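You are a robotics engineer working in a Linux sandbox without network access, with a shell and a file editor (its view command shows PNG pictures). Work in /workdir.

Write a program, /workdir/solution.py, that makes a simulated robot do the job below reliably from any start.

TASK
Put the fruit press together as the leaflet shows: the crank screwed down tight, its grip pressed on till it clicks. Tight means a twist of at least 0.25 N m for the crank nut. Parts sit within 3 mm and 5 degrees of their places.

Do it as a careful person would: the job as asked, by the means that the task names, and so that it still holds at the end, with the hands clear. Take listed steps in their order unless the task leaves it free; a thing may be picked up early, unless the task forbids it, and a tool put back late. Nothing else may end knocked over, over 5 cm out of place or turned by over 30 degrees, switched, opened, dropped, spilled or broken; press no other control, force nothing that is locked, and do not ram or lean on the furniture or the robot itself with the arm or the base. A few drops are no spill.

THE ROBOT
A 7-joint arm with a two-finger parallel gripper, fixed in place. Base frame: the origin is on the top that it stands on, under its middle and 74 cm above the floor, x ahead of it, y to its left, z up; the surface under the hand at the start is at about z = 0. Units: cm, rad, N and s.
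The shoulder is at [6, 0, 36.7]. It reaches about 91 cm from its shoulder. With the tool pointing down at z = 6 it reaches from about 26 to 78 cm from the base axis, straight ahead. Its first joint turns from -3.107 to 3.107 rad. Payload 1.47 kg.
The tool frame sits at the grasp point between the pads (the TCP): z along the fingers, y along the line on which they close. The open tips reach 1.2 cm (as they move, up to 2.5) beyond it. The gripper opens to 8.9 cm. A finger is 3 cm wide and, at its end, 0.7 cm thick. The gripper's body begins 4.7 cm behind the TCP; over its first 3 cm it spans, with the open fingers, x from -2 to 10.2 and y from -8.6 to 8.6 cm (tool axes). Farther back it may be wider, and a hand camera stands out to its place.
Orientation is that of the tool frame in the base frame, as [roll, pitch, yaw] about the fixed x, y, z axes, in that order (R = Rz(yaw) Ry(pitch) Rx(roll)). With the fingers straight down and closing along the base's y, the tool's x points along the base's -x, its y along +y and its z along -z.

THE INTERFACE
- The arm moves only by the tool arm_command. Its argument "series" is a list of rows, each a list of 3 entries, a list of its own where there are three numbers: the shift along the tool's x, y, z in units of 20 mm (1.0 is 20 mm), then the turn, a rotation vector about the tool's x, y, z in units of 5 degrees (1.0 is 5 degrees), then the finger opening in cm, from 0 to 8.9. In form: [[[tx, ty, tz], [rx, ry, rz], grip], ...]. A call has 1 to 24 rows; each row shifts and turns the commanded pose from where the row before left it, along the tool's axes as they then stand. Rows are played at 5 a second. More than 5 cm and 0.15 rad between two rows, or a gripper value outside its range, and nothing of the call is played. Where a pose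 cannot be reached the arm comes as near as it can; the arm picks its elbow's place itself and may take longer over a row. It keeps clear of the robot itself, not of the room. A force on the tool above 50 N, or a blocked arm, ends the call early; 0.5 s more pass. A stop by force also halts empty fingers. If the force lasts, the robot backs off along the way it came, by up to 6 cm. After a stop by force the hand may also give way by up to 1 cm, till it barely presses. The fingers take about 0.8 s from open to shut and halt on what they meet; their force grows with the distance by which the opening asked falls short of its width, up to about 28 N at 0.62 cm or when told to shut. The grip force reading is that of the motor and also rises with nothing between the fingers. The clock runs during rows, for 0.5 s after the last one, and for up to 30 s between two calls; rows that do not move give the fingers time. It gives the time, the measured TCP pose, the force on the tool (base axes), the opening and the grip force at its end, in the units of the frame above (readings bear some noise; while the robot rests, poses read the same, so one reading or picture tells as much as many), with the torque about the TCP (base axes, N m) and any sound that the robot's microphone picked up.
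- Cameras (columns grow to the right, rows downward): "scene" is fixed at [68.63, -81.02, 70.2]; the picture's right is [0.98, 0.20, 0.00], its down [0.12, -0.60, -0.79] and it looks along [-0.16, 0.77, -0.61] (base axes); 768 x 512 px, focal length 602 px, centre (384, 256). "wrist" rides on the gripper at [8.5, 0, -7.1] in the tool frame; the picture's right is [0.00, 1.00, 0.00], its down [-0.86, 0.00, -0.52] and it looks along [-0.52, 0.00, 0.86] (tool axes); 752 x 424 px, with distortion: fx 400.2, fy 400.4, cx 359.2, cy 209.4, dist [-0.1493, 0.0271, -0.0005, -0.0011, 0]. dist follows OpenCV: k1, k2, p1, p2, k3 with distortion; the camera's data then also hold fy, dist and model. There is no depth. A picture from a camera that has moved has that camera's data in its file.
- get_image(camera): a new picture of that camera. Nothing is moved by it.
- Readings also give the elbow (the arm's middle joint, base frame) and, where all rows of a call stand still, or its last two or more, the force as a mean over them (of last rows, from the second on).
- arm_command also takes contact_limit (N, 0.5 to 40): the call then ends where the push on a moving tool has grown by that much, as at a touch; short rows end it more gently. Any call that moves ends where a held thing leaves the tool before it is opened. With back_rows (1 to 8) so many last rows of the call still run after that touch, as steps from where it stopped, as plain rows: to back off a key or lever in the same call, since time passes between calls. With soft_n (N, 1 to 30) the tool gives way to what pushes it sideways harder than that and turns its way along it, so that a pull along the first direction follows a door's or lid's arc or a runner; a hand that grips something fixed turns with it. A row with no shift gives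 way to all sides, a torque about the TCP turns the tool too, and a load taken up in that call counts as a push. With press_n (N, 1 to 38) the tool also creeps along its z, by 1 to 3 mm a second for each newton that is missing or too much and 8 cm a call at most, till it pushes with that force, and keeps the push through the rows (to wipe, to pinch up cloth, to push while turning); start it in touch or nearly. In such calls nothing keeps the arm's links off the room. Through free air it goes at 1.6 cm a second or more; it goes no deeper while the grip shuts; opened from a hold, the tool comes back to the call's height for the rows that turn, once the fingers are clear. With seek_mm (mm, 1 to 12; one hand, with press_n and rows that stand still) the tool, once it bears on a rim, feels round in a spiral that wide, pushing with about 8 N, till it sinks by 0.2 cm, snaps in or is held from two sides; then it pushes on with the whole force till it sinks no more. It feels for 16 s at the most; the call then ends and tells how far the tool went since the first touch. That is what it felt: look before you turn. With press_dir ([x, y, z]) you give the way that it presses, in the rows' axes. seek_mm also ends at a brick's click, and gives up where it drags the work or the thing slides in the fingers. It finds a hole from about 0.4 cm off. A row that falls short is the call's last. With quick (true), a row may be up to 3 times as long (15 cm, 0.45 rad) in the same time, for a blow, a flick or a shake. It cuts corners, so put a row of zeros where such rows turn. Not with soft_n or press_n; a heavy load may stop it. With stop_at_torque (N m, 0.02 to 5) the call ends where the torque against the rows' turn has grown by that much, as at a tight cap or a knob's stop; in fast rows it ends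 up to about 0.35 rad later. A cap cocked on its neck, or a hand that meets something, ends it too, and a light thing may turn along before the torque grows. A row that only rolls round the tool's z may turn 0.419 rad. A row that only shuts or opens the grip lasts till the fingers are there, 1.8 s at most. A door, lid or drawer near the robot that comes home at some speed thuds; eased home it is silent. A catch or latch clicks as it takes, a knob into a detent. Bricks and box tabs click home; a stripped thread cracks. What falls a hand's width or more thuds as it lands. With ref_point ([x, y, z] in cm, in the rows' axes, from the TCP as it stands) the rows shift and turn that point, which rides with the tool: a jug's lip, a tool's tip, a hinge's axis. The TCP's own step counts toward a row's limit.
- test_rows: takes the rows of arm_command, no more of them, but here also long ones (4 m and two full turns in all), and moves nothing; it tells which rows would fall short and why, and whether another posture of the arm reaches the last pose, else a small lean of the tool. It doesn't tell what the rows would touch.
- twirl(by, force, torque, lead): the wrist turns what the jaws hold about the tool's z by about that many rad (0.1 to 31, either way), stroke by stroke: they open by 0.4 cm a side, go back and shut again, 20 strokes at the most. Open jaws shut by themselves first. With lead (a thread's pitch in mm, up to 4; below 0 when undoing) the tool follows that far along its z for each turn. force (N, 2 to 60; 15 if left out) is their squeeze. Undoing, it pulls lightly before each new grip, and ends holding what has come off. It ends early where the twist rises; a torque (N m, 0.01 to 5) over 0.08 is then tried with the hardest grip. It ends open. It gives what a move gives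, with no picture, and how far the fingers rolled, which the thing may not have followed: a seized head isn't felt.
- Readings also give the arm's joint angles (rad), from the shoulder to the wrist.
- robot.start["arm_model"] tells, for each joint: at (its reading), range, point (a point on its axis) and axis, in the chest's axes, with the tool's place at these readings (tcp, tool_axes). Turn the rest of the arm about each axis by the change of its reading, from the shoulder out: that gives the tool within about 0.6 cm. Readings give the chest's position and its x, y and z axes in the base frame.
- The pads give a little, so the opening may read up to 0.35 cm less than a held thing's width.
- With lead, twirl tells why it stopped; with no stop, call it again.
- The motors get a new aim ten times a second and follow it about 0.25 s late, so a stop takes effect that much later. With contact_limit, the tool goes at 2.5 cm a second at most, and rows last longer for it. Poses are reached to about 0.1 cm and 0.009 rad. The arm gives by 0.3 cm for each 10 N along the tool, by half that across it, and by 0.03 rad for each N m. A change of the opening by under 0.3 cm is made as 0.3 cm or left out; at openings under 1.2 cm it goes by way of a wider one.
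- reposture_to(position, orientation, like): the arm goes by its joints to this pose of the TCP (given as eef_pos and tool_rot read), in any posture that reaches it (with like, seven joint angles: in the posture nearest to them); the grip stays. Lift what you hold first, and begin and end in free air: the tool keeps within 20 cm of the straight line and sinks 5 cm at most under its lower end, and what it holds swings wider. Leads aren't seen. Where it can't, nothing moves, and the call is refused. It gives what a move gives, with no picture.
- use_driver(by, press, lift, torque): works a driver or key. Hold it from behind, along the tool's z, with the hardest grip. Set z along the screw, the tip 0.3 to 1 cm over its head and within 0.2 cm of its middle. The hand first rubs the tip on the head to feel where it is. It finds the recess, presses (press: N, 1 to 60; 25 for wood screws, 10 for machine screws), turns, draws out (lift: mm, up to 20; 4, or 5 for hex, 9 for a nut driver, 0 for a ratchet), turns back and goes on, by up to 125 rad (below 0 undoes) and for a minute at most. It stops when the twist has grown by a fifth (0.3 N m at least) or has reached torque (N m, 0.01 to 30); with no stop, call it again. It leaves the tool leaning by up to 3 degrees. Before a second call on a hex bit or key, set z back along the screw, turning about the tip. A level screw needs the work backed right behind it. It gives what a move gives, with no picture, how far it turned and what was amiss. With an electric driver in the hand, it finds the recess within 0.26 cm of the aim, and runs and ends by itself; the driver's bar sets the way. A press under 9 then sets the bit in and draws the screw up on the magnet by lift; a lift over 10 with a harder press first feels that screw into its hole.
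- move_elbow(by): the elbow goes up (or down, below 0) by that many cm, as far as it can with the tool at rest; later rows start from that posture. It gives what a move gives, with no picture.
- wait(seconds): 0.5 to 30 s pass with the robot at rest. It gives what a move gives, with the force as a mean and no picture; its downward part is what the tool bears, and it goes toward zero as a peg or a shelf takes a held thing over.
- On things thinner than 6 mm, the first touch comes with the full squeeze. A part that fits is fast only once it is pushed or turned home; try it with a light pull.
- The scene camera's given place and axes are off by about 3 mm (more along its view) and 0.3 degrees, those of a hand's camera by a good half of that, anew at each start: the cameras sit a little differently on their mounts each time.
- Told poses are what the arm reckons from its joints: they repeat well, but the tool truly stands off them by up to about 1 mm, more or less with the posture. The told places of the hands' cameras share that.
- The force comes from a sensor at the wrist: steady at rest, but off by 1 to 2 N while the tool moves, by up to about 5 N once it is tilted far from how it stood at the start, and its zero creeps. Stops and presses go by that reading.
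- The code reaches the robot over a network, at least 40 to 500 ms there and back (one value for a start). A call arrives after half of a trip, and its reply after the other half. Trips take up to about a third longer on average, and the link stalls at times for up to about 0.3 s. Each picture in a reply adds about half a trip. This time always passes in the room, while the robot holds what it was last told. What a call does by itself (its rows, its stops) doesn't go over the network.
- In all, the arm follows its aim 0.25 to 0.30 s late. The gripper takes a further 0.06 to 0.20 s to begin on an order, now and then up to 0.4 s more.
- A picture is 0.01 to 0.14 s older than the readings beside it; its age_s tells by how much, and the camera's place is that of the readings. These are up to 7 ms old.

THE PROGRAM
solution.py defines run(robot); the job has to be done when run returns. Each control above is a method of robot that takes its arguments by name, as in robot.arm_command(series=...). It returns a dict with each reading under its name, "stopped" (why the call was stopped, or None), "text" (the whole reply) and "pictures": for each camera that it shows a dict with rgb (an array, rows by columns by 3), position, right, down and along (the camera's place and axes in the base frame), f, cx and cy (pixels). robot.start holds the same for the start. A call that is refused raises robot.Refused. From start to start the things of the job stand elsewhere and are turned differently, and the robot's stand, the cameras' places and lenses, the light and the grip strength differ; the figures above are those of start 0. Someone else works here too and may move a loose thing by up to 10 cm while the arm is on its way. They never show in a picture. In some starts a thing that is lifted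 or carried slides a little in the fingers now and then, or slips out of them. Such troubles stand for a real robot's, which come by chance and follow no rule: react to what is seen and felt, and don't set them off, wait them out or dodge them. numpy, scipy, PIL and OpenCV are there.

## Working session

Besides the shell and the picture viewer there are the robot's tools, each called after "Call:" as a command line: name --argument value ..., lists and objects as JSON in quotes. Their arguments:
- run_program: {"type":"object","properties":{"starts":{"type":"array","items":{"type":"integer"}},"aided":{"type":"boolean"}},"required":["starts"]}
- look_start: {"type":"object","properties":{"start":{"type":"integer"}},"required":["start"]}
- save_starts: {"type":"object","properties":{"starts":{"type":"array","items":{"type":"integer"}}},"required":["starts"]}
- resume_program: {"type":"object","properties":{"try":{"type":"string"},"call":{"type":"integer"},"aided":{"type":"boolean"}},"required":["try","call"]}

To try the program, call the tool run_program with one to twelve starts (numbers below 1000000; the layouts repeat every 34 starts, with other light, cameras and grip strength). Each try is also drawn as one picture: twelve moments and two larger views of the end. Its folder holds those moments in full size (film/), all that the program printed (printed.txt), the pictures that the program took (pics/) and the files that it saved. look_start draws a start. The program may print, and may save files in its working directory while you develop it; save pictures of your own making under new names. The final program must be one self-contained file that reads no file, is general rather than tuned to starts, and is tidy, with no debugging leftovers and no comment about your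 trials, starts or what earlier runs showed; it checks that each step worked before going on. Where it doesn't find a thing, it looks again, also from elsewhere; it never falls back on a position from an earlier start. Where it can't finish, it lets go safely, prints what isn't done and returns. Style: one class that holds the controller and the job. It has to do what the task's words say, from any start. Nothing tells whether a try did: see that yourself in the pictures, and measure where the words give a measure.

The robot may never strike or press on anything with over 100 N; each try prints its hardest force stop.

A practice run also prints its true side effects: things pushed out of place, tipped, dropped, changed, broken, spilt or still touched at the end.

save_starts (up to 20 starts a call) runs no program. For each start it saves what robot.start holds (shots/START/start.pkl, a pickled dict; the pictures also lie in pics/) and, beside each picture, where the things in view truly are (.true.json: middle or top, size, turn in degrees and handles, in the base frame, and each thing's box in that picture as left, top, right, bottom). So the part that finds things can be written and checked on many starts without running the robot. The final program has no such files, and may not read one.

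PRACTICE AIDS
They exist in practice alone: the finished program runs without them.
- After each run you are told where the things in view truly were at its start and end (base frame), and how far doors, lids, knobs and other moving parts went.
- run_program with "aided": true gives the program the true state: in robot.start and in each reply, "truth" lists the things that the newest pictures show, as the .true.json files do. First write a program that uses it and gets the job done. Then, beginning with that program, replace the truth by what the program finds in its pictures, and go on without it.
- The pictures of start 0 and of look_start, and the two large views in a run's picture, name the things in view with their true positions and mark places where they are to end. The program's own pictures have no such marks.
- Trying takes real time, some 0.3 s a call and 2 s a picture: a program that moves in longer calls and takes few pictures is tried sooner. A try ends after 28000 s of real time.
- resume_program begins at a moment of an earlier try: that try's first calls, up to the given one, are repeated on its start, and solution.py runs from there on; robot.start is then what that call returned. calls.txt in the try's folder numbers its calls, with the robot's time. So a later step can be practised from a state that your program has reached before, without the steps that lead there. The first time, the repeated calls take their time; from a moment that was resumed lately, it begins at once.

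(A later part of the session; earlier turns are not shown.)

```bash
cd /workdir && cat src/62_looking.py src/63_finding.py src/64_planning.py
```

```text
    # Looking

    def snap(self, camera="wrist"):
        reply = self.robot.get_image(camera=camera)
        self.listen(reply)
        return self.develop(camera, reply["pictures"][camera])

    def develop(self, camera, picture):
        view = make_view(picture)
        view.tool = view.frame @ inverse(self.mount) if camera == "wrist" else self.tool
        view.camera, view.told = camera, view.frame
        view.hand = (finger_solids(max(self.width - 0.4, 0)), view.tool)
        return self.update(view)

    def update(self, view):
        """Brings a view in line with what is known about its camera and about the room."""
        view.frame = view.told @ self.corrections[view.camera]
        view.white, view.maps = self.whites.get(view.camera, view.white), {}
        view.screens = [view.hand, (STAND_SOLIDS, np.eye(4))]
        view.screens += [] if self.board is None else [(PAN_SOLIDS, self.pan), (BOARD.solids[1:], self.board)]
        view.screens += [] if self.leaflet is None else [(LEAFLET_SOLIDS, self.leaflet)]
        return view

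    def viewpoints(self, target, distance):
        """Tool poses from which the hand's camera sees a point, its lines of sight, and how unhandy each is."""
        azimuth, elevation, roll = (grid(np.arange(0, 360, 30), (84, 70, 58, 45, 32), np.arange(-135, 181, 45)) * DEG).T
        along = heading(azimuth) * np.cos(elevation)[:, None] - Z * np.sin(elevation)[:, None]
        down = heading(azimuth) * np.sin(elevation)[:, None] + Z * np.cos(elevation)[:, None]
        rots = np.stack([np.cross(down, along), down, along], 2) @ spin(roll, 2) @ spin(-0.08, 0)
        tools = pose(target - distance * along, rots) @ inverse(self.mount)
        rays = target - along[:, None] * np.linspace(3, distance, 16)[:, None]
        blocked = distances(rays, self.room[1:]).min(1) < 0.5
        costs = (unhandiness(tools) + 0.15 * norm(tools[:, :3, 0] - self.tool[:3, 0])
                 + 1.5 * np.maximum(50 * DEG - elevation, 0) + 4 * blocked)
        keep = clearance(self.cloud(), tools, self.airspace()) > AIR
        return tools[keep], along[keep], costs[keep]

    def look(self, target, distance, count=1, earlier=()):
        """Pictures of a point from sides that differ from each other and from those of earlier pictures."""
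        views = []
        options = [self.viewpoints(target, distance + farther) for farther in (0, 7, 15)]
        tools, along, costs = (np.concatenate(column) for column in zip(*options))
        costs += 0.06 * (norm((tools @ self.mount)[:, :3, 3] - target) - distance) + self.random.uniform(0, 0.25, len(costs))
        for _ in range(count):
            sights = [unit(target - view.frame[:3, 3]) for view in [*earlier, *views]]
            alike = sum(2.5 * np.exp(-(norm(along - sight) / 0.6) ** 2) for sight in sights)
            for k in np.argsort(costs + alike)[:150]:
                costs[k] = np.inf
                if self.go(tools[k]):
                    views.append(self.snap())
                    break
        return views

    def on_board(self, x, y, z=0.0):
        return apply(self.board, np.array([[x, y, z]], float))[0]

    def on_press(self, height):
        return self.pan[:3, 3] + height * Z

    def furnish(self):
        self.room = TABLE + STAND + placed(BOARD_BULK + SURROUNDINGS, self.board) + placed(PAN_BULK, self.pan)
        if self.leaflet is None:
            self.room += placed([block((-60, 60), (18, 40), (0, 27))], self.board)
        else:
            self.room += placed(LEAFLET_BULK, self.leaflet)

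    def find_workplace(self):
        """Finds the board, the pan and the leaflet, and measures how the cameras really sit."""
        views = [self.develop(camera, picture) for camera, picture in self.robot.start["pictures"].items()]
        self.shift((max(44 - self.tool[2, 3], 0)) * Z)
        pan, first = find_pan(views), self.joints
        for turn in (0.6, -0.6, 1.2, -1.2):
            joints = first + turn * np.eye(7)[0]
            if pan is None and self.travel(joints, tool_pose(joints)):
                views = [self.snap("scene"), self.snap()]
                pan = find_pan(views)
        if pan is None:
            return False
        for _ in range(3):
            views += self.look(pan, 48, 1, views) + [self.snap("scene")]
            self.board, found = find_board(pan, views)
            self.pan = self.board
            if found > 0.7:
                break
        else:
            return False
        self.furnish()
        return self.measure_pan(views) and self.measure_leaflet(views)

    def measure_pan(self, views):
        close = self.look(self.on_board(0, 0, 7), 26, 5)
        for view in close:
            view.screens = [view.hand]
        fits = [(view.told, *fit_pan(self.board, view)) for view in close]
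        fits = [(camera, pan) for camera, pan, found in fits if found > 0.75]
        if len(fits) < 3:
            return False
        self.board, self.corrections["wrist"] = calibrate(self.board, *np.swapaxes(fits, 0, 1))
        self.pan = self.board
        spots = apply(self.board, grid(spaced(-41, 41, 1), spaced(-12, 17, 1), [BOARD_TOP]))
        spots = spots[norm(spots - self.board[:3, 3]) > 13]
        for camera in self.corrections:
            self.whites[camera] = board_colour(spots, [view for view in views + close if view.camera == camera])
        self.furnish()
        return True

    def measure_leaflet(self, views):
        views = [self.update(view) for view in views]
        for attempt in range(4):
            leaflet, found = find_leaflet(self.board, views)
            if attempt and found > 0.7:
                self.leaflet = leaflet
                self.furnish()
                break
            views += self.look(apply(leaflet, np.array([[0, 4, 10]]))[0], 45, 1, views[-attempt:] if attempt else [])
        return True

    # Keeping track of the parts

    def missing(self, kind):
        return PARTS[kind].count - sum(thing.kind == kind for thing in self.loose + self.built + [self.held] if thing)

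    def remeasure(self, thing, views, windows=(6, 4, 3, 2, 2, 1.5), hold=stiffness(0.5, 0.15), start=None):
        """Fits a known thing to new pictures. Gives its frame and, per picture, how much is in sight and found."""
        part, start = PARTS[thing.kind], thing.frame if start is None else start
        screens = screens_of(other for other in self.loose + self.built if other is not thing)
        prior = (start, about(hold, start[:3, :3] @ part.middle))
        frame = fit(part.shape, start, views, part.colour, windows, prior, screens)
        return frame, support(part.shape, frame, views, part.colour, screens).T

    def doubtful(self, kind):
        """The loose things of a kind that have never been seen well, the worst first."""
        return sorted((thing for thing in self.loose if thing.kind == kind and not thing.sure), key=lambda thing: thing.quality)

    def refit(self, thing, views):
        """Measures a loose thing anew, from several poses about its known one if it doesn't match well at once."""
        part, best = PARTS[thing.kind], None
        steps = self.random.normal(0, 1, (12, 6)) * np.repeat([0.3, 0.25], 3) * (np.arange(12) > 0)[:, None]
        for step in steps:
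            start = nudged(thing.frame @ pose(part.middle), step) @ pose(-part.middle)
            frame, (share, found) = self.remeasure(thing, views, start=start)
            score = share @ found / (share.sum() + 0.1)
            if share.sum() > 0.8 and (best is None or score > best[0] + 0.03):
                best = score, frame
            if best is None or not 0.35 < best[0] < 0.85:
                break
        if best:
            thing.quality, thing.frame = best
            thing.sure |= thing.quality > SURE
        return best is not None

    def take_stock(self, centre, radius, views):
        """Measures the loose things near a point anew, gives up those that are gone and looks for missing ones."""
        for thing in [thing for thing in self.loose if norm(middle(thing) - centre) < radius]:
            if self.refit(thing, views) and thing.quality < 0.55:
                self.give_up(thing)
        for thing in sorted(self.loose, key=lambda thing: thing.quality):
            if overlap(PARTS[thing.kind], thing.frame, bulk_of(other for other in self.loose if other is not thing)) > 0.3:
                self.forget(thing)
        low, high = np.append(centre[:2] - radius, 0.2), np.append(centre[:2] + radius, min(centre[2] + 15, 28))
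        for kind in PARTS:
            wanted = self.missing(kind) + len(self.doubtful(kind))
            if wanted > 0:
                self.loose += detect(kind, views, low, high, self.room + swollen(STAND, 1.0), self.loose + self.built,
                                     wanted, self.random)
                for thing in self.doubtful(kind)[:max(-self.missing(kind), 0)]:
                    self.forget(thing)

    def forget(self, thing):
        self.loose = [other for other in self.loose if other is not thing]
        self.built = [other for other in self.built if other is not thing]

    def give_up(self, thing):
        """Forgets a thing that isn't where it was. If it had been seen well, the search for it will begin there."""
        self.forget(thing)
        if thing.sure:
            self.last_seen[thing.kind] = middle(thing)

    def inspect(self, centre, radius, distance, count):
        views = self.look(centre, distance, count)
        if len(views) > 1:
            self.take_stock(centre, radius, views)

    def survey(self):
        self.inspect(self.on_board(28, 2, 2), 27, 38, 3)
        self.inspect(self.on_board(-2, 17, 3), 15, 32, 3)
        self.inspect(self.on_board(-26, 4, 2), 29, 38, 4)
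        self.unseen = {kind: self.missing(kind) for kind in PARTS}
        return True

    def search(self, kind):
        """Looks over the table, from where a kind of part was last seen outward, till one more turns up."""
        start = self.last_seen.get(kind, self.on_board(-28 if kind in ("stave", "washer", "grip") else 28, 4, 2))
        centres = apply(self.board, grid(np.arange(-54, 55, 18), (-26, -8, 10, 28), [2]))
        centres = centres[(distances(centres + 6 * Z, self.room[1:]) > 0) & (norm((centres - SHOULDER)[:, :2]) < 88)]
        for centre in [start, *centres[np.argsort(norm(centres - start))]]:
            known = list(self.loose)
            self.inspect(centre, 17, 31, 3)
            finds = [thing for thing in self.loose if thing.kind == kind and not among(thing, known)]
            for thing in finds:
                if thing.quality < 0.75:
                    self.inspect(middle(thing), 9, 24, 3)
            if any(among(thing, self.loose) for thing in finds) or not (self.missing(kind) or self.doubtful(kind)):
                break
        self.unseen[kind] = self.missing(kind)

    # Keeping track of the press, which stands loose on the board

    def press_shape(self):
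        return joined([(PAN, PAN.solids, np.eye(4))]
                      + [(PARTS[thing.kind].shape, PARTS[thing.kind].screens, inverse(self.pan) @ thing.frame)
                         for thing in self.built])

    def fit_press(self, model, frame, views, hold):
        """Fits the press to pictures. Gives its frame, how much of it is in sight and the share of that found."""
        for view in views:
            view.screens = [view.hand] + screens_of(self.loose)
            view.screens += [(PARTS[self.held.kind].screens, view.tool @ self.held.in_hand)] if self.held else []
        frame = fit(model, frame, views, None, (10, 8, 6, 4, 3, 2, 2), (frame, hold))
        share, found = support(model, frame, views, slack=2.5).T
        return frame, share.sum(), share @ found / (share.sum() + 1e-6)

    def press_offset(self, view):
        """By how much the press stands off its known place as the hand sees it now; None if it isn't there."""
        frame, share, found = self.fit_press(self.press_shape(), self.pan, [view], stiffness(0.15, 0.002))
        offset = frame[:3, 3] - self.pan[:3, 3]
        if share > 0.15 and (found < 0.35 or norm(offset) > 0.5):
            return None
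        return offset * (share > 0.08 and found > 0.5)

    def find_press(self):
        """Measures anew where the press stands."""
        views, model = self.look(self.on_press(8), 34, 3), self.press_shape()
        frames = nudged(self.pan, grid(spaced(-11, 11, 0.6), spaced(-11, 11, 0.6), [0], [0], [0], spaced(-0.3, 0.3, 0.1)))
        frames = [self.pan, *frames[np.argsort(-edge_merit(model, frames, views, None, 0.4))[:4]]]
        hold = stiffness(np.array([1, 1, 0.001]), np.array([1e-4, 1e-4, 0.1]))
        frame, _, found = max((self.fit_press(model, frame, views, hold) for frame in frames), key=lambda result: result[2])
        if found > 0.45:
            for thing in self.built + [thing for thing in self.loose if norm((middle(thing) - self.pan[:3, 3])[:2]) < 9]:
                thing.frame = frame @ inverse(self.pan) @ thing.frame
            self.pan = frame
            self.furnish()

    # Planning

    def rate(self, frames, grasps, widths, obstacles):
        """All grasps on a part at all frames: the tool's poses, the openings to come and go with, and the costs,
        which are infinite where the hand has no room."""
        tools = frames[:, None] @ grasps
        costs, openings = unhandiness(tools), np.zeros(tools.shape[:2])
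        costs[~within_reach(tools, obstacles)] = np.inf
        for width in np.unique(widths):
            left = np.nonzero((widths == width) & np.isfinite(costs))
            for gap, penalty in ((0, None), (2.2, 0.0), (1.4, 0.3), (0.8, 1.0)):
                if not len(left[0]):
                    break
                room = np.minimum(clearance(finger_balls(width + gap), tools[left], obstacles, 1.0),
                                  clearance(body_balls(width + gap), tools[left], obstacles, 1.5) - 0.2)
                fits = tuple(index[room > 0.04] for index in left)
                if gap:
                    openings[fits] = width + gap
                    costs[fits] += penalty + 0.5 * ramp(room[room > 0.04], 0.3, 0)
                left = tuple(index[room <= 0.04] for index in left) if gap else fits
        return tools, openings, np.where(openings > 0, costs, np.inf)

    def plan_visit(self, part, frame, tool, opening, obstacles, picking):
        """How to get to a grasp and away again: the empty hand moves along its fingers, the full one straight up
        or down. Gives the posture to begin in and the poses on the way, or None."""
        empty = rough_hand_balls(opening)
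        full = np.vstack([empty, balls(apply(inverse(tool) @ frame, part.skin), 0.2)])
        back = tool @ pose(-STAND_OFF * Z)
        over, above = shifted(back, self.headroom(back, empty) * Z), shifted(tool, self.headroom(tool, full) * Z)
        way = np.concatenate([np.linspace(a, b, 6)[1:] for a, b in ((tool, back), (back, over))])
        if clearance(hand_balls(opening), way, obstacles, 1.0).min() < 0.04:
            return None
        if clearance(body_balls(opening), np.linspace(tool, above, 10), obstacles, 1.0).min() < 0.1:
            return None
        joints, costs = self.choose_postures(tool, empty, obstacles, ARM_MARGIN)
        for _ in range(3):
            if not len(joints):
                break
            legs = follow_all(joints[0], [above]) + follow_all(joints[0], [back, over])
            if (len(legs) == 3 and arm_clearance(np.concatenate(legs), empty, obstacles).min() > ARM_MARGIN
                    and arm_clearance(np.array([legs[0][-1], legs[2][-1]]), full, self.airspace()).min() > 1.0):
                return Record(frame=frame, tool=tool, opening=opening, back=back, cost=costs[0],
                              start=over if picking else above, joints=legs[2 if picking else 0][-1])
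            unlike = norm(joints - joints[0]) > 0.7
            joints, costs = joints[unlike], costs[unlike]
        return None

    def best_visit(self, part, frames, rated, obstacles, picking):
        """The cheapest way to use one grasp at any of the frames, or None."""
        tools, openings, costs = rated
        best = None
        for k in np.argsort(costs)[:12]:
            if not np.isfinite(costs[k]) or (best is not None and costs[k] > best.rating + 0.3):
                break
            visit = self.plan_visit(part, frames[k], tools[k], openings[k], obstacles, picking)
            if visit is not None:
                visit.rating, visit.cost = costs[k], costs[k] + 0.5 * visit.cost
                best = visit if best is None or visit.cost < best.cost else best
        return best

    def grasp_cost(self, thing, frame):
        """The cost of the best of the plain grasps on a thing, were it at a frame."""
        part = PARTS[thing.kind]
        plain = part.costs < 0.8
        frames = frame @ part.likenesses[::1 + len(part.likenesses) // 16]
        return (part.costs[plain] + self.rate(frames, part.grasps[plain], part.widths[plain], self.obstacles(thing))[2]).min()

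    def plan_transfer(self, thing, goals):
        """The cheapest grasp that takes a thing from where it is to one of the goals, or None.
        The more often the thing was tried, the more the choice is left to chance."""
        part, obstacles = PARTS[thing.kind], self.obstacles(thing)
        frames = thing.frame @ part.likenesses
        picks = self.rate(frames, part.grasps, part.widths, obstacles)
        index = np.flatnonzero(np.isfinite(picks[2]).any(0))
        if not len(index) or not len(goals):
            return None
        picks, puts = [column[:, index] for column in picks], self.rate(goals, part.grasps[index], part.widths[index], obstacles)
        costs = part.costs[index] + self.random.uniform(0, min(thing.tries, 3), len(index))
        ratings, best = costs + picks[2].min(0) + puts[2].min(0), None
        for k in np.argsort(ratings)[:25]:
            if not np.isfinite(ratings[k]) or (best is not None and ratings[k] > best.rating + 0.5):
                break
            pick = self.best_visit(part, frames, [column[:, k] for column in picks], obstacles, True)
            put = pick and self.best_visit(part, goals, [column[:, k] for column in puts], obstacles, False)
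            if put and (best is None or costs[k] + pick.cost + put.cost < best.cost):
                best = Record(thing=thing, pick=pick, put=put, grasp=index[k], rating=ratings[k],
                              cost=costs[k] + pick.cost + put.cost)
        return best

    def plan_touch(self, thing, points, shift, tilts):
        """How to set the shut fingertips down at one of the points, on or by a thing, and move them on by a shift."""
        choices = grid(range(len(points)), np.arange(0, 2 * np.pi, np.pi / 8), tilts)
        tools = np.array([frame for k, angle, tilt in choices for frame, _, _ in
                          pinch(points[int(k)], PAD_CORNER if tilt else PAD_TIP, -Z, heading(angle), tilt, 0, 0)])
        tools = tools[np.argsort(unhandiness(tools) + np.repeat(choices @ [0.15, 0, 0.02], 2))]
        hand, rough, obstacles = hand_balls(0), rough_hand_balls(0), self.obstacles(thing)
        tools = tools[within_reach(tools, obstacles) & within_reach(shifted(tools, shift), obstacles)]
        for cloud, offset, things in ((hand[::7], shift, []), (hand, 0.4 * Z, [thing]), (hand, 0 * Z, [])):
            if len(tools):
                tools = tools[clearance(cloud, shifted(tools, offset), obstacles + bulk_of(things), 1.0) > 0.15][:500]
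        for tool in tools[:80]:
            back, end = shifted(tool, HOVER * Z) @ pose(-STAND_OFF * Z), shifted(tool, shift)
            start, finish = (shifted(low, self.headroom(low, rough) * Z) for low in (back, end))
            stops = [start, back, shifted(tool, HOVER * Z), tool, end, finish]
            way = np.concatenate([np.linspace(a, b, 10) for a, b in zip(stops, stops[1:])])
            if clearance(hand, way, obstacles, 1.0).min() < 0.15 or clearance(hand, way[:30], bulk_of([thing])).min() < -0.1:
                continue
            for joints in self.choose_postures(tool, rough, obstacles, ARM_MARGIN)[0][:1]:
                legs = follow_all(joints, [back, start]) + follow_all(joints, [end, finish])
                if len(legs) == 4 and arm_clearance(np.concatenate(legs), rough, obstacles).min() > ARM_MARGIN:
                    return Record(tool=tool, back=back, start=start, joints=legs[1][-1], shift=shift)
        return None

    def beyond_board(self, points):
        """How far points lie outside the board's rim, seen from above."""
        local = apply(inverse(self.board), points)[:, :2]
        return (np.abs(local - np.mean(BOARD_BOX[:2], 1)) - np.ptp(BOARD_BOX[:2], axis=1) / 2).max(1)

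    def place_cost(self, thing, shift):
        """How hard it would be to grasp a thing once it has been shifted and has come to lie level there."""
        part, rot = PARTS[thing.kind], thing.frame[:3, :3]
        up = max([*rot.T, *-rot.T], key=lambda axis: axis[2])
        frame = pose(middle(thing) + shift, swing(up, Z) @ rot) @ pose(-part.middle)
        points = apply(frame, part.skin)
        beyond = self.beyond_board(points)
        frame = shifted(frame, (BOARD_TOP * (beyond.min() < 0) - points[:, 2].min()) * Z)
        return (min(self.grasp_cost(thing, frame), 8) + 3 * (beyond.min() < 0.3 and beyond.max() > 0.5)
                + 2 * max(TABLE_FRONT + 6 - apply(inverse(self.board), points)[:, 1].min(), 0))

    def slide_shifts(self, thing):
        """Shifts that would bring a thing to where the fingers have room: one for each direction, the best first."""
        part, obstacles = PARTS[thing.kind], self.obstacles(thing)
        points = apply(thing.frame, np.vstack([part.skin, part.core]))
        allowed, lengths, options = np.minimum(distances(points, obstacles), 0) - 0.12, np.arange(0.5, 18.1, 0.5), []
        for way in heading(np.arange(16) * np.pi / 8) @ self.board[:3, :3].T:
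            stuck = (distances(points + lengths[:, None, None] * way, obstacles) < allowed).any(1)
            costs = {length: self.place_cost(thing, length * way) + self.place_cost(thing, 0.7 * length * way) / 2
                     + 0.12 * length + 0.8 * self.slides / length + self.random.uniform(0, 0.3 * thing.tries)
                     for length in (1, 2, 3.5, 6, 9, 13, 18) if not stuck[lengths <= length].any()}
            options += [(cost, length * way) for length, cost in costs.items() if cost == min(costs.values())]
        return [shift for _, shift in sorted(options, key=lambda option: option[0])]

    def plan_slide(self, thing):
        """How to slide a thing into the open, or None. Drawing it by its top and pushing it from behind take turns."""
        level = np.abs(thing.frame[2, :3]).max() > 0.97
        for shift in self.slide_shifts(thing)[:8]:
            for pushing in (False, True) if (self.slides + level) % 2 else (True, False):
                points = points_behind(thing, unit(shift)) if pushing else top_points(thing)[:8]
                plan = self.plan_touch(thing, points, shift + pushing * unit(shift), (0, 20, 40, 55, 68))
                if plan:
                    plan.pushing = pushing
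                    return plan
        return None

    def free_spots(self, thing, count=3):
        """Level places with room around them, at a handy distance from the arm."""
        spots = apply(self.board, grid(np.arange(-54, 54.1, 2), np.arange(-22, 20.1, 2), [0]))
        edge = self.beyond_board(spots)
        spots[:, 2] += BOARD_TOP * (edge < 0)
        size = PARTS[thing.kind].reach
        others = [o for o in self.obstacles(thing) if o.frame[2, 3] + (np.abs(o.frame[2, :3]) @ o.size) > BOARD_TOP + 0.3
                  or o.size.max() < 20]
        room = distances(spots * [1, 1, 0] + 2 * Z, others, 20.0) - size
        costs = (np.abs(norm((spots - SHOULDER)[:, :2]) - 42) / 10) ** 2 + 0.4 * np.maximum(9 - room, 0) + 0.3 * (edge > 0)
        costs[(np.abs(edge) < size + 1.5) | (room < 1.5)] = np.inf
        out = []
        for _ in range(count):
            if np.isfinite(costs.min()):
                out.append(spots[costs.argmin()])
                costs[norm(spots - out[-1]) < 8] = np.inf
        return np.array(out).reshape(-1, 3)

    def resting_places(self, thing):
        """Where a thing can be put for a new grasp, the best first: frames, and how deep it sinks in there."""
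        part = PARTS[thing.kind]
        if thing.kind == "stave":
            first_half_open = sum(other.kind == "stave" for other in self.built) < 4
            goals = stave_seats(np.concatenate([self.board @ RACK_SLOTS, self.pan @ PAN_SLOTS[:4 if first_half_open else 8]]))
            others = bulk_of(other for other in self.loose + self.built if other is not thing)
            yield goals[clearance(balls(np.vstack([part.skin, part.core]), 0), goals, others) > 0.3], TENON
        spots = pose(self.free_spots(thing))
        for stance in part.stances:
            yield (spots[:, None] @ around(16) @ stance).reshape(-1, 4, 4), 0.0
```

```bash
cd /workdir && cat src/66_handling.py src/70_job.py
```

```text
    # Taking and putting

    def creep(self, goal, limit=4.0, step=0.2):
        """Goes to a pose in short steps and stops at a touch. Tells how far from the pose the tool is left."""
        return 0.0 if self.line(goal, step, contact_limit=limit) else norm(goal[:3, 3] - self.tool[:3, 3])

    def withdraw(self):
        self.line(self.aim @ pose(-STAND_OFF * Z), 1.0, contact_limit=12)

    def sight(self, thing):
        """By how much a thing lies off its known place as the hand sees it now; None if it isn't there."""
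        view, before = self.snap(), middle(thing)
        axes = swing(Z, unit(before - view.frame[:3, 3]))
        frame, (share, found) = self.remeasure(thing, [view], (12, 8, 6, 4, 3, 2, 2), stiffness(np.array([0.4, 0.4, 0.05]), 0.03, axes))
        if share[0] < 0.2:
            return np.zeros(3)
        offset = middle(new_thing(thing.kind, frame)) - before
        return offset if found[0] > 0.45 and norm(offset) < 0.7 else None

    def close_on(self, tool, width):
        """Feels its way to a grasp and shuts the fingers. Tells whether they hold something of that width."""
        if self.creep(tool @ pose(-0.8 * Z), 6.0, 0.45) > 0 or all(self.creep(tool, step=0.16) > 0.35 for _ in range(2)):
            return False
        if self.stopped:
            self.shift(0.15 * Z)
        self.fingers(width - 0.9)
        return -0.55 < self.width - width < 0.3

    def take(self, plan):
        """Grasps a thing as planned and lifts it. Tells whether it is in the fingers."""
        thing, part, visit = plan.thing, PARTS[plan.thing.kind], plan.pick
        thing.frame = visit.frame
        self.get_clear()
        self.fingers(visit.opening)
        if not (self.travel(visit.joints, visit.start) and self.line(visit.back, 1.5, contact_limit=10)):
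            return False
        offset = self.sight(thing)
        if offset is None:
            return False
        if not self.close_on(shifted(visit.tool, offset), part.widths[plan.grasp]):
            self.fingers(visit.opening)
            self.withdraw()
            return False
        self.forget(thing)
        self.held = Record(kind=thing.kind, in_hand=inverse(part.grasps[plan.grasp]), width=self.width, quality=0.0)
        self.shift(3 * Z, 0.5, contact_limit=15)
        self.get_clear()
        return self.measure_held()

    def holding(self):
        if self.held is not None and self.width < self.opening + 0.25:
            self.lose_held()
        return self.held is not None

    def measure_held(self, view=None):
        """Measures how the held thing sits between the fingers; a later picture counts only if it shows a change.
        The colour counts little, as it changes with the background. Tells whether the thing is there and was found."""
        if not self.holding():
            return False
        held, part, view = self.held, PARTS[self.held.kind], view or self.snap()
        screens, centre = screens_of(self.built), pose(view.tool[:3, 3] + view.tool[:3, 2] * (tip_reach(self.width) - 1))
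        frame = known = view.tool @ held.in_hand

        def score(frame):
            return np.mean([support(part.shape, frame, [view], colour, screens)[0, 1] for colour in (None, None, part.colour)])

        best, margin = (score(known), known), 0.05 if held.quality else -0.05
        for spread in (1, 6):
            if spread > 1:
                steps = grid(spaced(-1.5, 1.5, 0.25), [0], spaced(-1, 2, 0.25), [0], spaced(-1.2, 1.2, 0.05), [0])
                frames = nudged(centre, (steps.reshape(-1, 2, 3) @ view.tool[:3, :3].T).reshape(-1, 6)) @ inverse(centre) @ known
                frame = frames[sum(edge_merit(part.shape, frames, [view], colour, 0.1) for colour in (None, part.colour)).argmax()]
            hold = stiffness(np.array([0.1 * spread, 0.05, 0.1 * spread]), np.array([0.015, 0.04 * spread, 0.015]), view.tool[:3, :3])
            prior = (frame, about(hold, centre[:3, 3] - frame[:3, 3]))
            for colour in (part.colour, None):
                fitted = fit(part.shape, frame, [view], colour, (10, 8, 6, 4, 3, 2, 2, 1.5), prior, screens)
                if score(fitted) > best[0] + margin:
                    best, margin = (score(fitted), fitted), 0.03
            if best[0] > 0.78:
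                break
            margin = 0.08
        if best[0] > 0.5:
            held.quality, held.in_hand = best[0], inverse(view.tool) @ best[1]
        return best[0] > 0.5

    def plan_put(self, goals):
        """How to bring the held thing to one of the goals, if need be with hardly any room; or None."""
        for squeeze in (0, 0.15):
            obstacles = swollen(self.obstacles(), -squeeze)
            rated = self.rate(goals, inverse(self.held.in_hand)[None], np.array([self.held.width + 0.15]), obstacles)
            visit = self.best_visit(PARTS[self.held.kind], goals, [column[:, 0] for column in rated], obstacles, False)
            if visit:
                return visit
        return None

    def hold_at(self, frame):
        """The tool pose that brings the held thing to a frame."""
        return frame @ inverse(self.held.in_hand)

    def check_over(self, goal):
        """Looks at the held thing and at the goal under it. Gives the goal as the hand sees it, or None."""
        view = self.snap()
        if not self.measure_held(view):
            return None
        offset = self.press_offset(view) if norm((goal - self.pan)[:2, 3]) < 8 else np.zeros(3)
        if offset is None:
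            self.find_press()
            return None
        return shifted(goal, offset * [1, 1, 0])

    def bring_over(self, goals, height):
        """Carries the held thing to a height over the handiest of the goals. Gives that visit, or None."""
        for _ in range(3):
            visit = self.holding() and self.plan_put(goals)
            if not visit or not self.travel(visit.joints, visit.start) or self.check_over(visit.frame) is None:
                return None
            if norm(difference(self.hold_at(visit.frame), visit.tool) * [1, 1, 1, 8, 8, 8]) < 0.8:
                hover = self.hold_at(shifted(visit.frame, height * Z))
                if not (self.line(shifted(hover, 2 * Z), 1.5) and self.line(hover, 0.5, contact_limit=6)):
                    return None
                visit.seat = self.check_over(visit.frame)
                return None if visit.seat is None else visit
        return None

    def let_go(self, opening):
        """Opens the fingers and takes the hand back. The thing is noted as loose, where it is thought to stand."""
        thing = new_thing(self.held.kind, self.tool @ self.held.in_hand)
        self.held = None
        self.loose.append(thing)
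        self.fingers(opening)
        self.withdraw()
        return thing

    def set_down(self, goals, mouth):
        """Sets the held thing down at one of the goals, to be taken again later."""
        visit = self.bring_over(goals, mouth + 0.8)
        if visit is None or (mouth and not self.insert(visit.seat, mouth)):
            return False
        if not mouth:
            self.sink(visit.seat, -0.6, 2.5, 0.08)
        return self.holding() and self.let_go(visit.opening) is not None

    def lay_down(self):
        """Lowers a thing that sits in the fingers in an unknown way till it touches a free spot, and lets go."""
        reach = 2 * PARTS[self.held.kind].reach
        tools = (pose(self.free_spots(self.held) + (20 + reach) * Z)[:, None] @ around(8) @ turned(np.pi, 0)).reshape(-1, 4, 4)
        for tool in tools[np.argsort(unhandiness(tools))]:
            if self.holding() and self.go(tool):
                if self.shift(-14 * Z):
                    self.creep(shifted(self.aim, -(4 + reach) * Z), 3.0, 0.25)
                self.lose_held()
                self.fingers(self.width + 2.5)
                self.withdraw()

    def put_aside(self):
        """Empties the hand."""
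        if self.holding() and self.get_clear() and self.measure_held():
            for places, mouth in self.resting_places(self.held):
                if len(places) and self.set_down(places, mouth) or not self.holding():
                    return
        if self.holding():
            self.lay_down()

    def height_over(self, frame):
        return (self.tool @ self.held.in_hand)[2, 3] - frame[2, 3]

    def sink(self, seat, height, limit, step):
        """Lowers the held thing straight down to a height over its seat, or till it is held back."""
        if self.holding():
            self.creep(shifted(self.aim, (height + seat[2, 3] - (self.aim @ self.held.in_hand)[2, 3]) * Z), limit, step)
        return self.holding()

    def give_way(self, force, moment):
        """Presses on a little, then shifts and turns the held thing the way its seat pushes it.
        Force and moment are the readings without that push."""
        in_hand, skin = self.held.in_hand, PARTS[self.held.kind].skin
        self.shift(-0.2 * Z)
        self.rest()
        frame = self.aim @ in_hand
        foot = pose(np.append(frame[:2, 3], apply(frame, skin)[:, 2].min()))
        push = self.force - force
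        twist = self.moment - moment - np.cross(foot[:3, 3] - self.tool[:3, 3], push) / 100
        step = np.concatenate([np.clip(0.04 * push, -0.15, 0.15) * [1, 1, 0] + 0.2 * Z, np.clip(0.08 * twist, -0.025, 0.025)])
        self.line(nudged(foot, step) @ inverse(foot) @ self.aim)

    def insert(self, seat, mouth, enough=0.15):
        """Lowers the held thing into its seat, which it meets at the mouth's height.
        Tells whether it got down to the height that is enough."""
        self.line(self.hold_at(shifted(seat, (mouth + 0.35) * Z)), 0.5)
        self.rest()
        force, moment, sought = self.force, self.moment, False
        self.sink(seat, max(mouth - 0.8, -0.3), 3.0, 0.1)
        for attempt in range(9):
            if not self.holding() or self.height_over(seat) < enough + 0.04 * attempt:
                return self.holding()
            depth = mouth - self.height_over(seat)
            if self.stopped and not sought and depth < min(0.15 + 0.25 * attempt, 0.9):
                self.rest(seek_mm=4, **self.downward(6))
                sought = True
            elif self.stopped and attempt:
                if depth < 0.4:
                    return False
                self.give_way(force, moment)
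            if self.holding() and self.height_over(seat) > 1.2 and mouth - self.height_over(seat) > 0.6:
                self.sink(seat, 0.8, 7.0, 0.4)
            if self.holding() and self.height_over(seat) > enough:
                self.sink(seat, max(self.height_over(seat) - 1.3, -0.35), 7.0 + attempt, 0.12)
        return False

    # Pushing with the fingertips

    def hover(self, plan):
        """Brings the shut fingers to just over where they are to be set down. Tells whether they got there."""
        self.get_clear()
        self.fingers(0)
        return (self.travel(plan.joints, plan.start) and self.line(plan.back, 1.5, contact_limit=8)
                and self.line(shifted(plan.tool, HOVER * Z), 0.6, contact_limit=6))

    def touch(self, plan):
        """Sets the shut fingers down on a thing. Gives the force read just before, or None if they met nothing."""
        if self.hover(plan):
            self.rest()
            free = self.force
            if 0 < self.creep(shifted(plan.tool, -0.8 * Z), 3.0, 0.12) < 2.0:
                return free
        return None

    def draw(self, plan):
        """Presses lightly on a thing and draws it along. Gives how far it should have gone."""
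        free = self.touch(plan)
        if free is None:
            return np.zeros(3)
        press = self.downward(float(np.clip(4 + free[2], 1.5, 9)))
        self.rest(**press)
        self.shift(plan.shift, 0.5, contact_limit=14, **press)
        return self.tool[:3, 3] - plan.tool[:3, 3]

    def push(self, plan):
        """Pushes a thing along from behind. Gives how far it should have gone."""
        if not self.hover(plan) or self.creep(plan.tool, 3.0, 0.15) > 0.3:
            return np.zeros(3)
        if self.stopped:
            self.shift(0.15 * Z)
        self.shift(plan.shift, 0.4, contact_limit=8)
        self.shift(-0.6 * unit(plan.shift))
        return self.tool[:3, 3] - plan.tool[:3, 3]

    def slide(self, thing):
        """Slides a thing into the open. Tells whether that could be tried."""
        plan = overlap(PARTS[thing.kind], thing.frame, self.room) < 0.1 and middle(thing)[2] < 8 and self.plan_slide(thing)
        if plan:
            self.slides += 1
            thing.frame = shifted(thing.frame, (self.push if plan.pushing else self.draw)(plan) * [1, 1, 0])
            self.shift(HOVER * Z, 0.7, contact_limit=8)
        return bool(plan)

    def press_on(self, thing, point, most):
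        """Presses straight down on a thing, harder and harder till it clicks, and gives way to the sides."""
        plan, quiet = self.plan_touch(thing, [point], np.zeros(3), (0, 15)), not self.clicked
        free = self.touch(plan) if plan else None
        if free is not None:
            for force in [*spaced(5, most, 3.5), most, most]:
                aside = np.clip(0.013 * (self.force - free), -0.08, 0.08) * [1, 1, 0]
                if not self.play([shifted(self.aim, aside)] * 7, **self.downward(force)) or (quiet and self.clicked):
                    break
            self.line(shifted(self.aim, 3 * Z), 0.6)

    # Putting the parts on

    def covered(self, thing):
        """Whether another loose thing lies on it."""
        rising = apply(thing.frame, PARTS[thing.kind].core) + np.arange(0.6, 3.1, 0.3)[:, None, None] * Z
        return distances(rising, bulk_of(other for other in self.loose if other is not thing)).min() < 0

    def candidates(self, kind):
        """The loose things of a kind, those that are easiest to take first."""
        def effort(thing):
            standing = abs(thing.frame[2, 2]) > 0.9
            return (3 * self.covered(thing) - 2 * thing.quality - 0.2 * middle(thing)[2] + 1.5 * thing.tries
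                    + (0 if standing else 0.5 * min(self.grasp_cost(thing, thing.frame), 5)))

        things = [thing for thing in self.loose if thing.kind == kind]
        return sorted(things, key=effort) if len(things) > 1 else things

    def choose(self, kind, wanted=None):
        """Takes a close look at the most promising part of a kind. Gives the things of that kind seen there."""
        things = self.candidates(kind)
        if self.missing(kind) > (self.unseen.get(kind, 0) if things and things[0].tries < 4 else 0):
            self.search(kind)
            things = self.candidates(kind)
        if not things:
            return []
        first = wanted or things[0]
        centre = middle(first)
        self.inspect(centre, 14 if first.tries else 12, 25, 2 if first.quality > 0.75 and not first.tries else 3)
        self.unseen[kind] = min(self.missing(kind), self.unseen.get(kind, 0))
        sure = []
        for thing in self.candidates(kind):
            if norm(middle(thing) - centre) < (2 if wanted else 9):
                if thing.quality > 0.6 or thing.tries > 1:
                    sure.append(thing)
                else:
                    thing.tries += 1
        return [thing for thing in sure if not self.covered(thing)] or sure

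    def blocker(self, kind, seat):
        """A loose thing that lies in a part's seat or over it, or None."""
        way = shifted(seat + np.zeros((24, 1, 1)), np.arange(24)[:, None] * 0.7 * Z)
        cloud = balls(np.vstack([PARTS[kind].skin, PARTS[kind].core]), 0)
        return next((thing for thing in self.loose if clearance(cloud, way, bulk_of([thing])).min() < 0.05), None)

    def move_away(self, thing):
        """Takes a thing to a place where it is easier to grasp. Tells whether that could be tried."""
        for places, mouth in self.resting_places(thing):
            plan = self.plan_transfer(thing, places)
            if plan:
                thing.tries += 1
                if self.take(plan):
                    self.set_down(places, mouth)
                return True
        return False

    def fetch(self, things, goals):
        """Takes one of the things in a grasp that fits one of the goals. If there is none, it moves something so
        that a later try can."""
        graspable = [thing for thing in things if thing.tries % 3 < 2]
        for thing in graspable:
            plan = self.plan_transfer(thing, goals)
            if plan:
                thing.tries += 1
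                return self.take(plan)
        if things and not any(self.move_away(thing) for thing in graspable):
            for thing in things:
                thing.tries += 1
            neighbours = [other for other in self.loose if 0 < norm(middle(other) - middle(things[0])) < 9]
            if not any(self.slide(thing) for thing in things):
                any(self.move_away(other) or self.slide(other) for other in neighbours)
        return False

    def sits(self, thing, seat):
        """Whether a thing lies as it does in its seat."""
        return (norm(middle(thing) - middle(new_thing(thing.kind, seat))) < 0.28
                and angle_between(thing.frame[:3, 2] * np.sign(thing.frame[2, 2] * seat[2, 2]), seat[:3, 2]) < 4.5 * DEG)

    def seen_in(self, thing, seat, views):
        """Whether the pictures show a thing in its seat. The thing keeps the frame that they show."""
        thing.frame = seat
        frame, (share, found) = self.remeasure(thing, views, (8, 6, 4, 3, 2, 2, 1.5), stiffness(0.3, 0.05))
        thing.frame, thing.quality = frame, share @ found / (share.sum() + 1e-6)
        return share.sum() > 0.2 and thing.quality > 0.5 and self.sits(thing, seat)

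    def accept(self, thing, seat):
        self.forget(thing)
        thing.frame = seat
        self.built.append(thing)
        return True

    def confirm(self, thing, seat):
        """Looks whether a thing that was let go is in its seat, and presses it down if it stands too high."""
        if self.seen_in(thing, seat, [self.snap()]):
            return self.accept(thing, seat)
        for _ in range(3):
            if self.seen_in(thing, seat, self.look(middle(thing), 25, 2)):
                return self.accept(thing, seat)
            offset = middle(thing) - middle(new_thing(thing.kind, seat))
            if thing.quality < 0.5 or norm(offset[:2]) > 0.4 or offset[2] < 0.15:
                break
            self.press_on(thing, max(top_points(thing), key=lambda point: point[2]), 10)
        return False

    def put_in(self, seats, mouth):
        """Puts the held part into its seat and lets go. Tells whether it is then seen there."""
        for _ in range(3):
            visit = self.bring_over(self.pan @ seats, mouth + 0.8)
            if visit and (self.insert(visit.seat, mouth) or self.holding() and self.height_over(visit.seat) < mouth - 0.9):
                return self.confirm(self.let_go(visit.opening), visit.frame)
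        return False

    def fit_part(self, kind, seats, mouth, put=None, tries=14):
        """Brings a part to its seat; the seats are the frames, in the pan's axes, at which it sits there."""
        for _ in range(tries):
            blocker = self.blocker(kind, self.pan @ seats[0])
            things = self.choose(blocker.kind, blocker) if blocker else self.choose(kind)
            if things and things[0].kind != kind:
                self.fetch(things, seats[:0])
            elif things and put is None and self.sits(things[0], self.pan @ seats[0]):
                return self.accept(things[0], self.pan @ seats[0])
            elif blocker or not self.blocker(kind, self.pan @ seats[0]):
                if self.fetch(things, self.pan @ seats) and (put or self.put_in)(seats, mouth):
                    return True
            self.put_aside()
        return False

    def fit_staves(self, slots):
        """Stands a stave in each of the slots, first in those on the arm's side, which leave the hand least room."""
        for _ in range(4):
            seats = [stave_seats(slot[None]) for slot in sorted(slots, key=lambda slot: norm((self.pan @ slot)[:3, 3] - SHOULDER))]
            seats = [s for s in seats if not any(self.sits(thing, self.pan @ s[0]) for thing in self.built)]
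            if not seats:
                return True
            if sum(self.fit_part("stave", s, TENON) for s in seats) == 0:
                return False
            self.review()
        return False

    def review(self):
        """Looks over the press and gives up parts that are no longer in their seats. Tells whether all are."""
        views, gone = self.look(self.on_press(12), 30, 3), []
        for thing in self.built:
            share, found = self.remeasure(thing, views, (4, 3, 2, 2), stiffness(0.08, 0.02))[1]
            gone += [thing] * bool(share.sum() > 0.8 and share @ found < 0.35 * share.sum())
        for thing in gone:
            self.give_up(thing)
        return not gone

    def part(self, kind):
        """The part of a kind that is on the press, or None."""
        return next((thing for thing in self.built if thing.kind == kind), None)

    def fit_round_part(self, kind, height, mouth_height):
        return self.part(kind) or self.fit_part(kind, pose(height * Z) @ around(24), mouth_height - height)

    def fit_ring(self):
        """Puts the ring on the staves; any stave that comes out meanwhile is put back first."""
        for _ in range(4):
            if self.fit_staves(PAN_SLOTS) and self.fit_part("ring", pose(RING_SEAT * Z) @ around(8), TENON, tries=4):
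                return True
            self.review()
        return False
```

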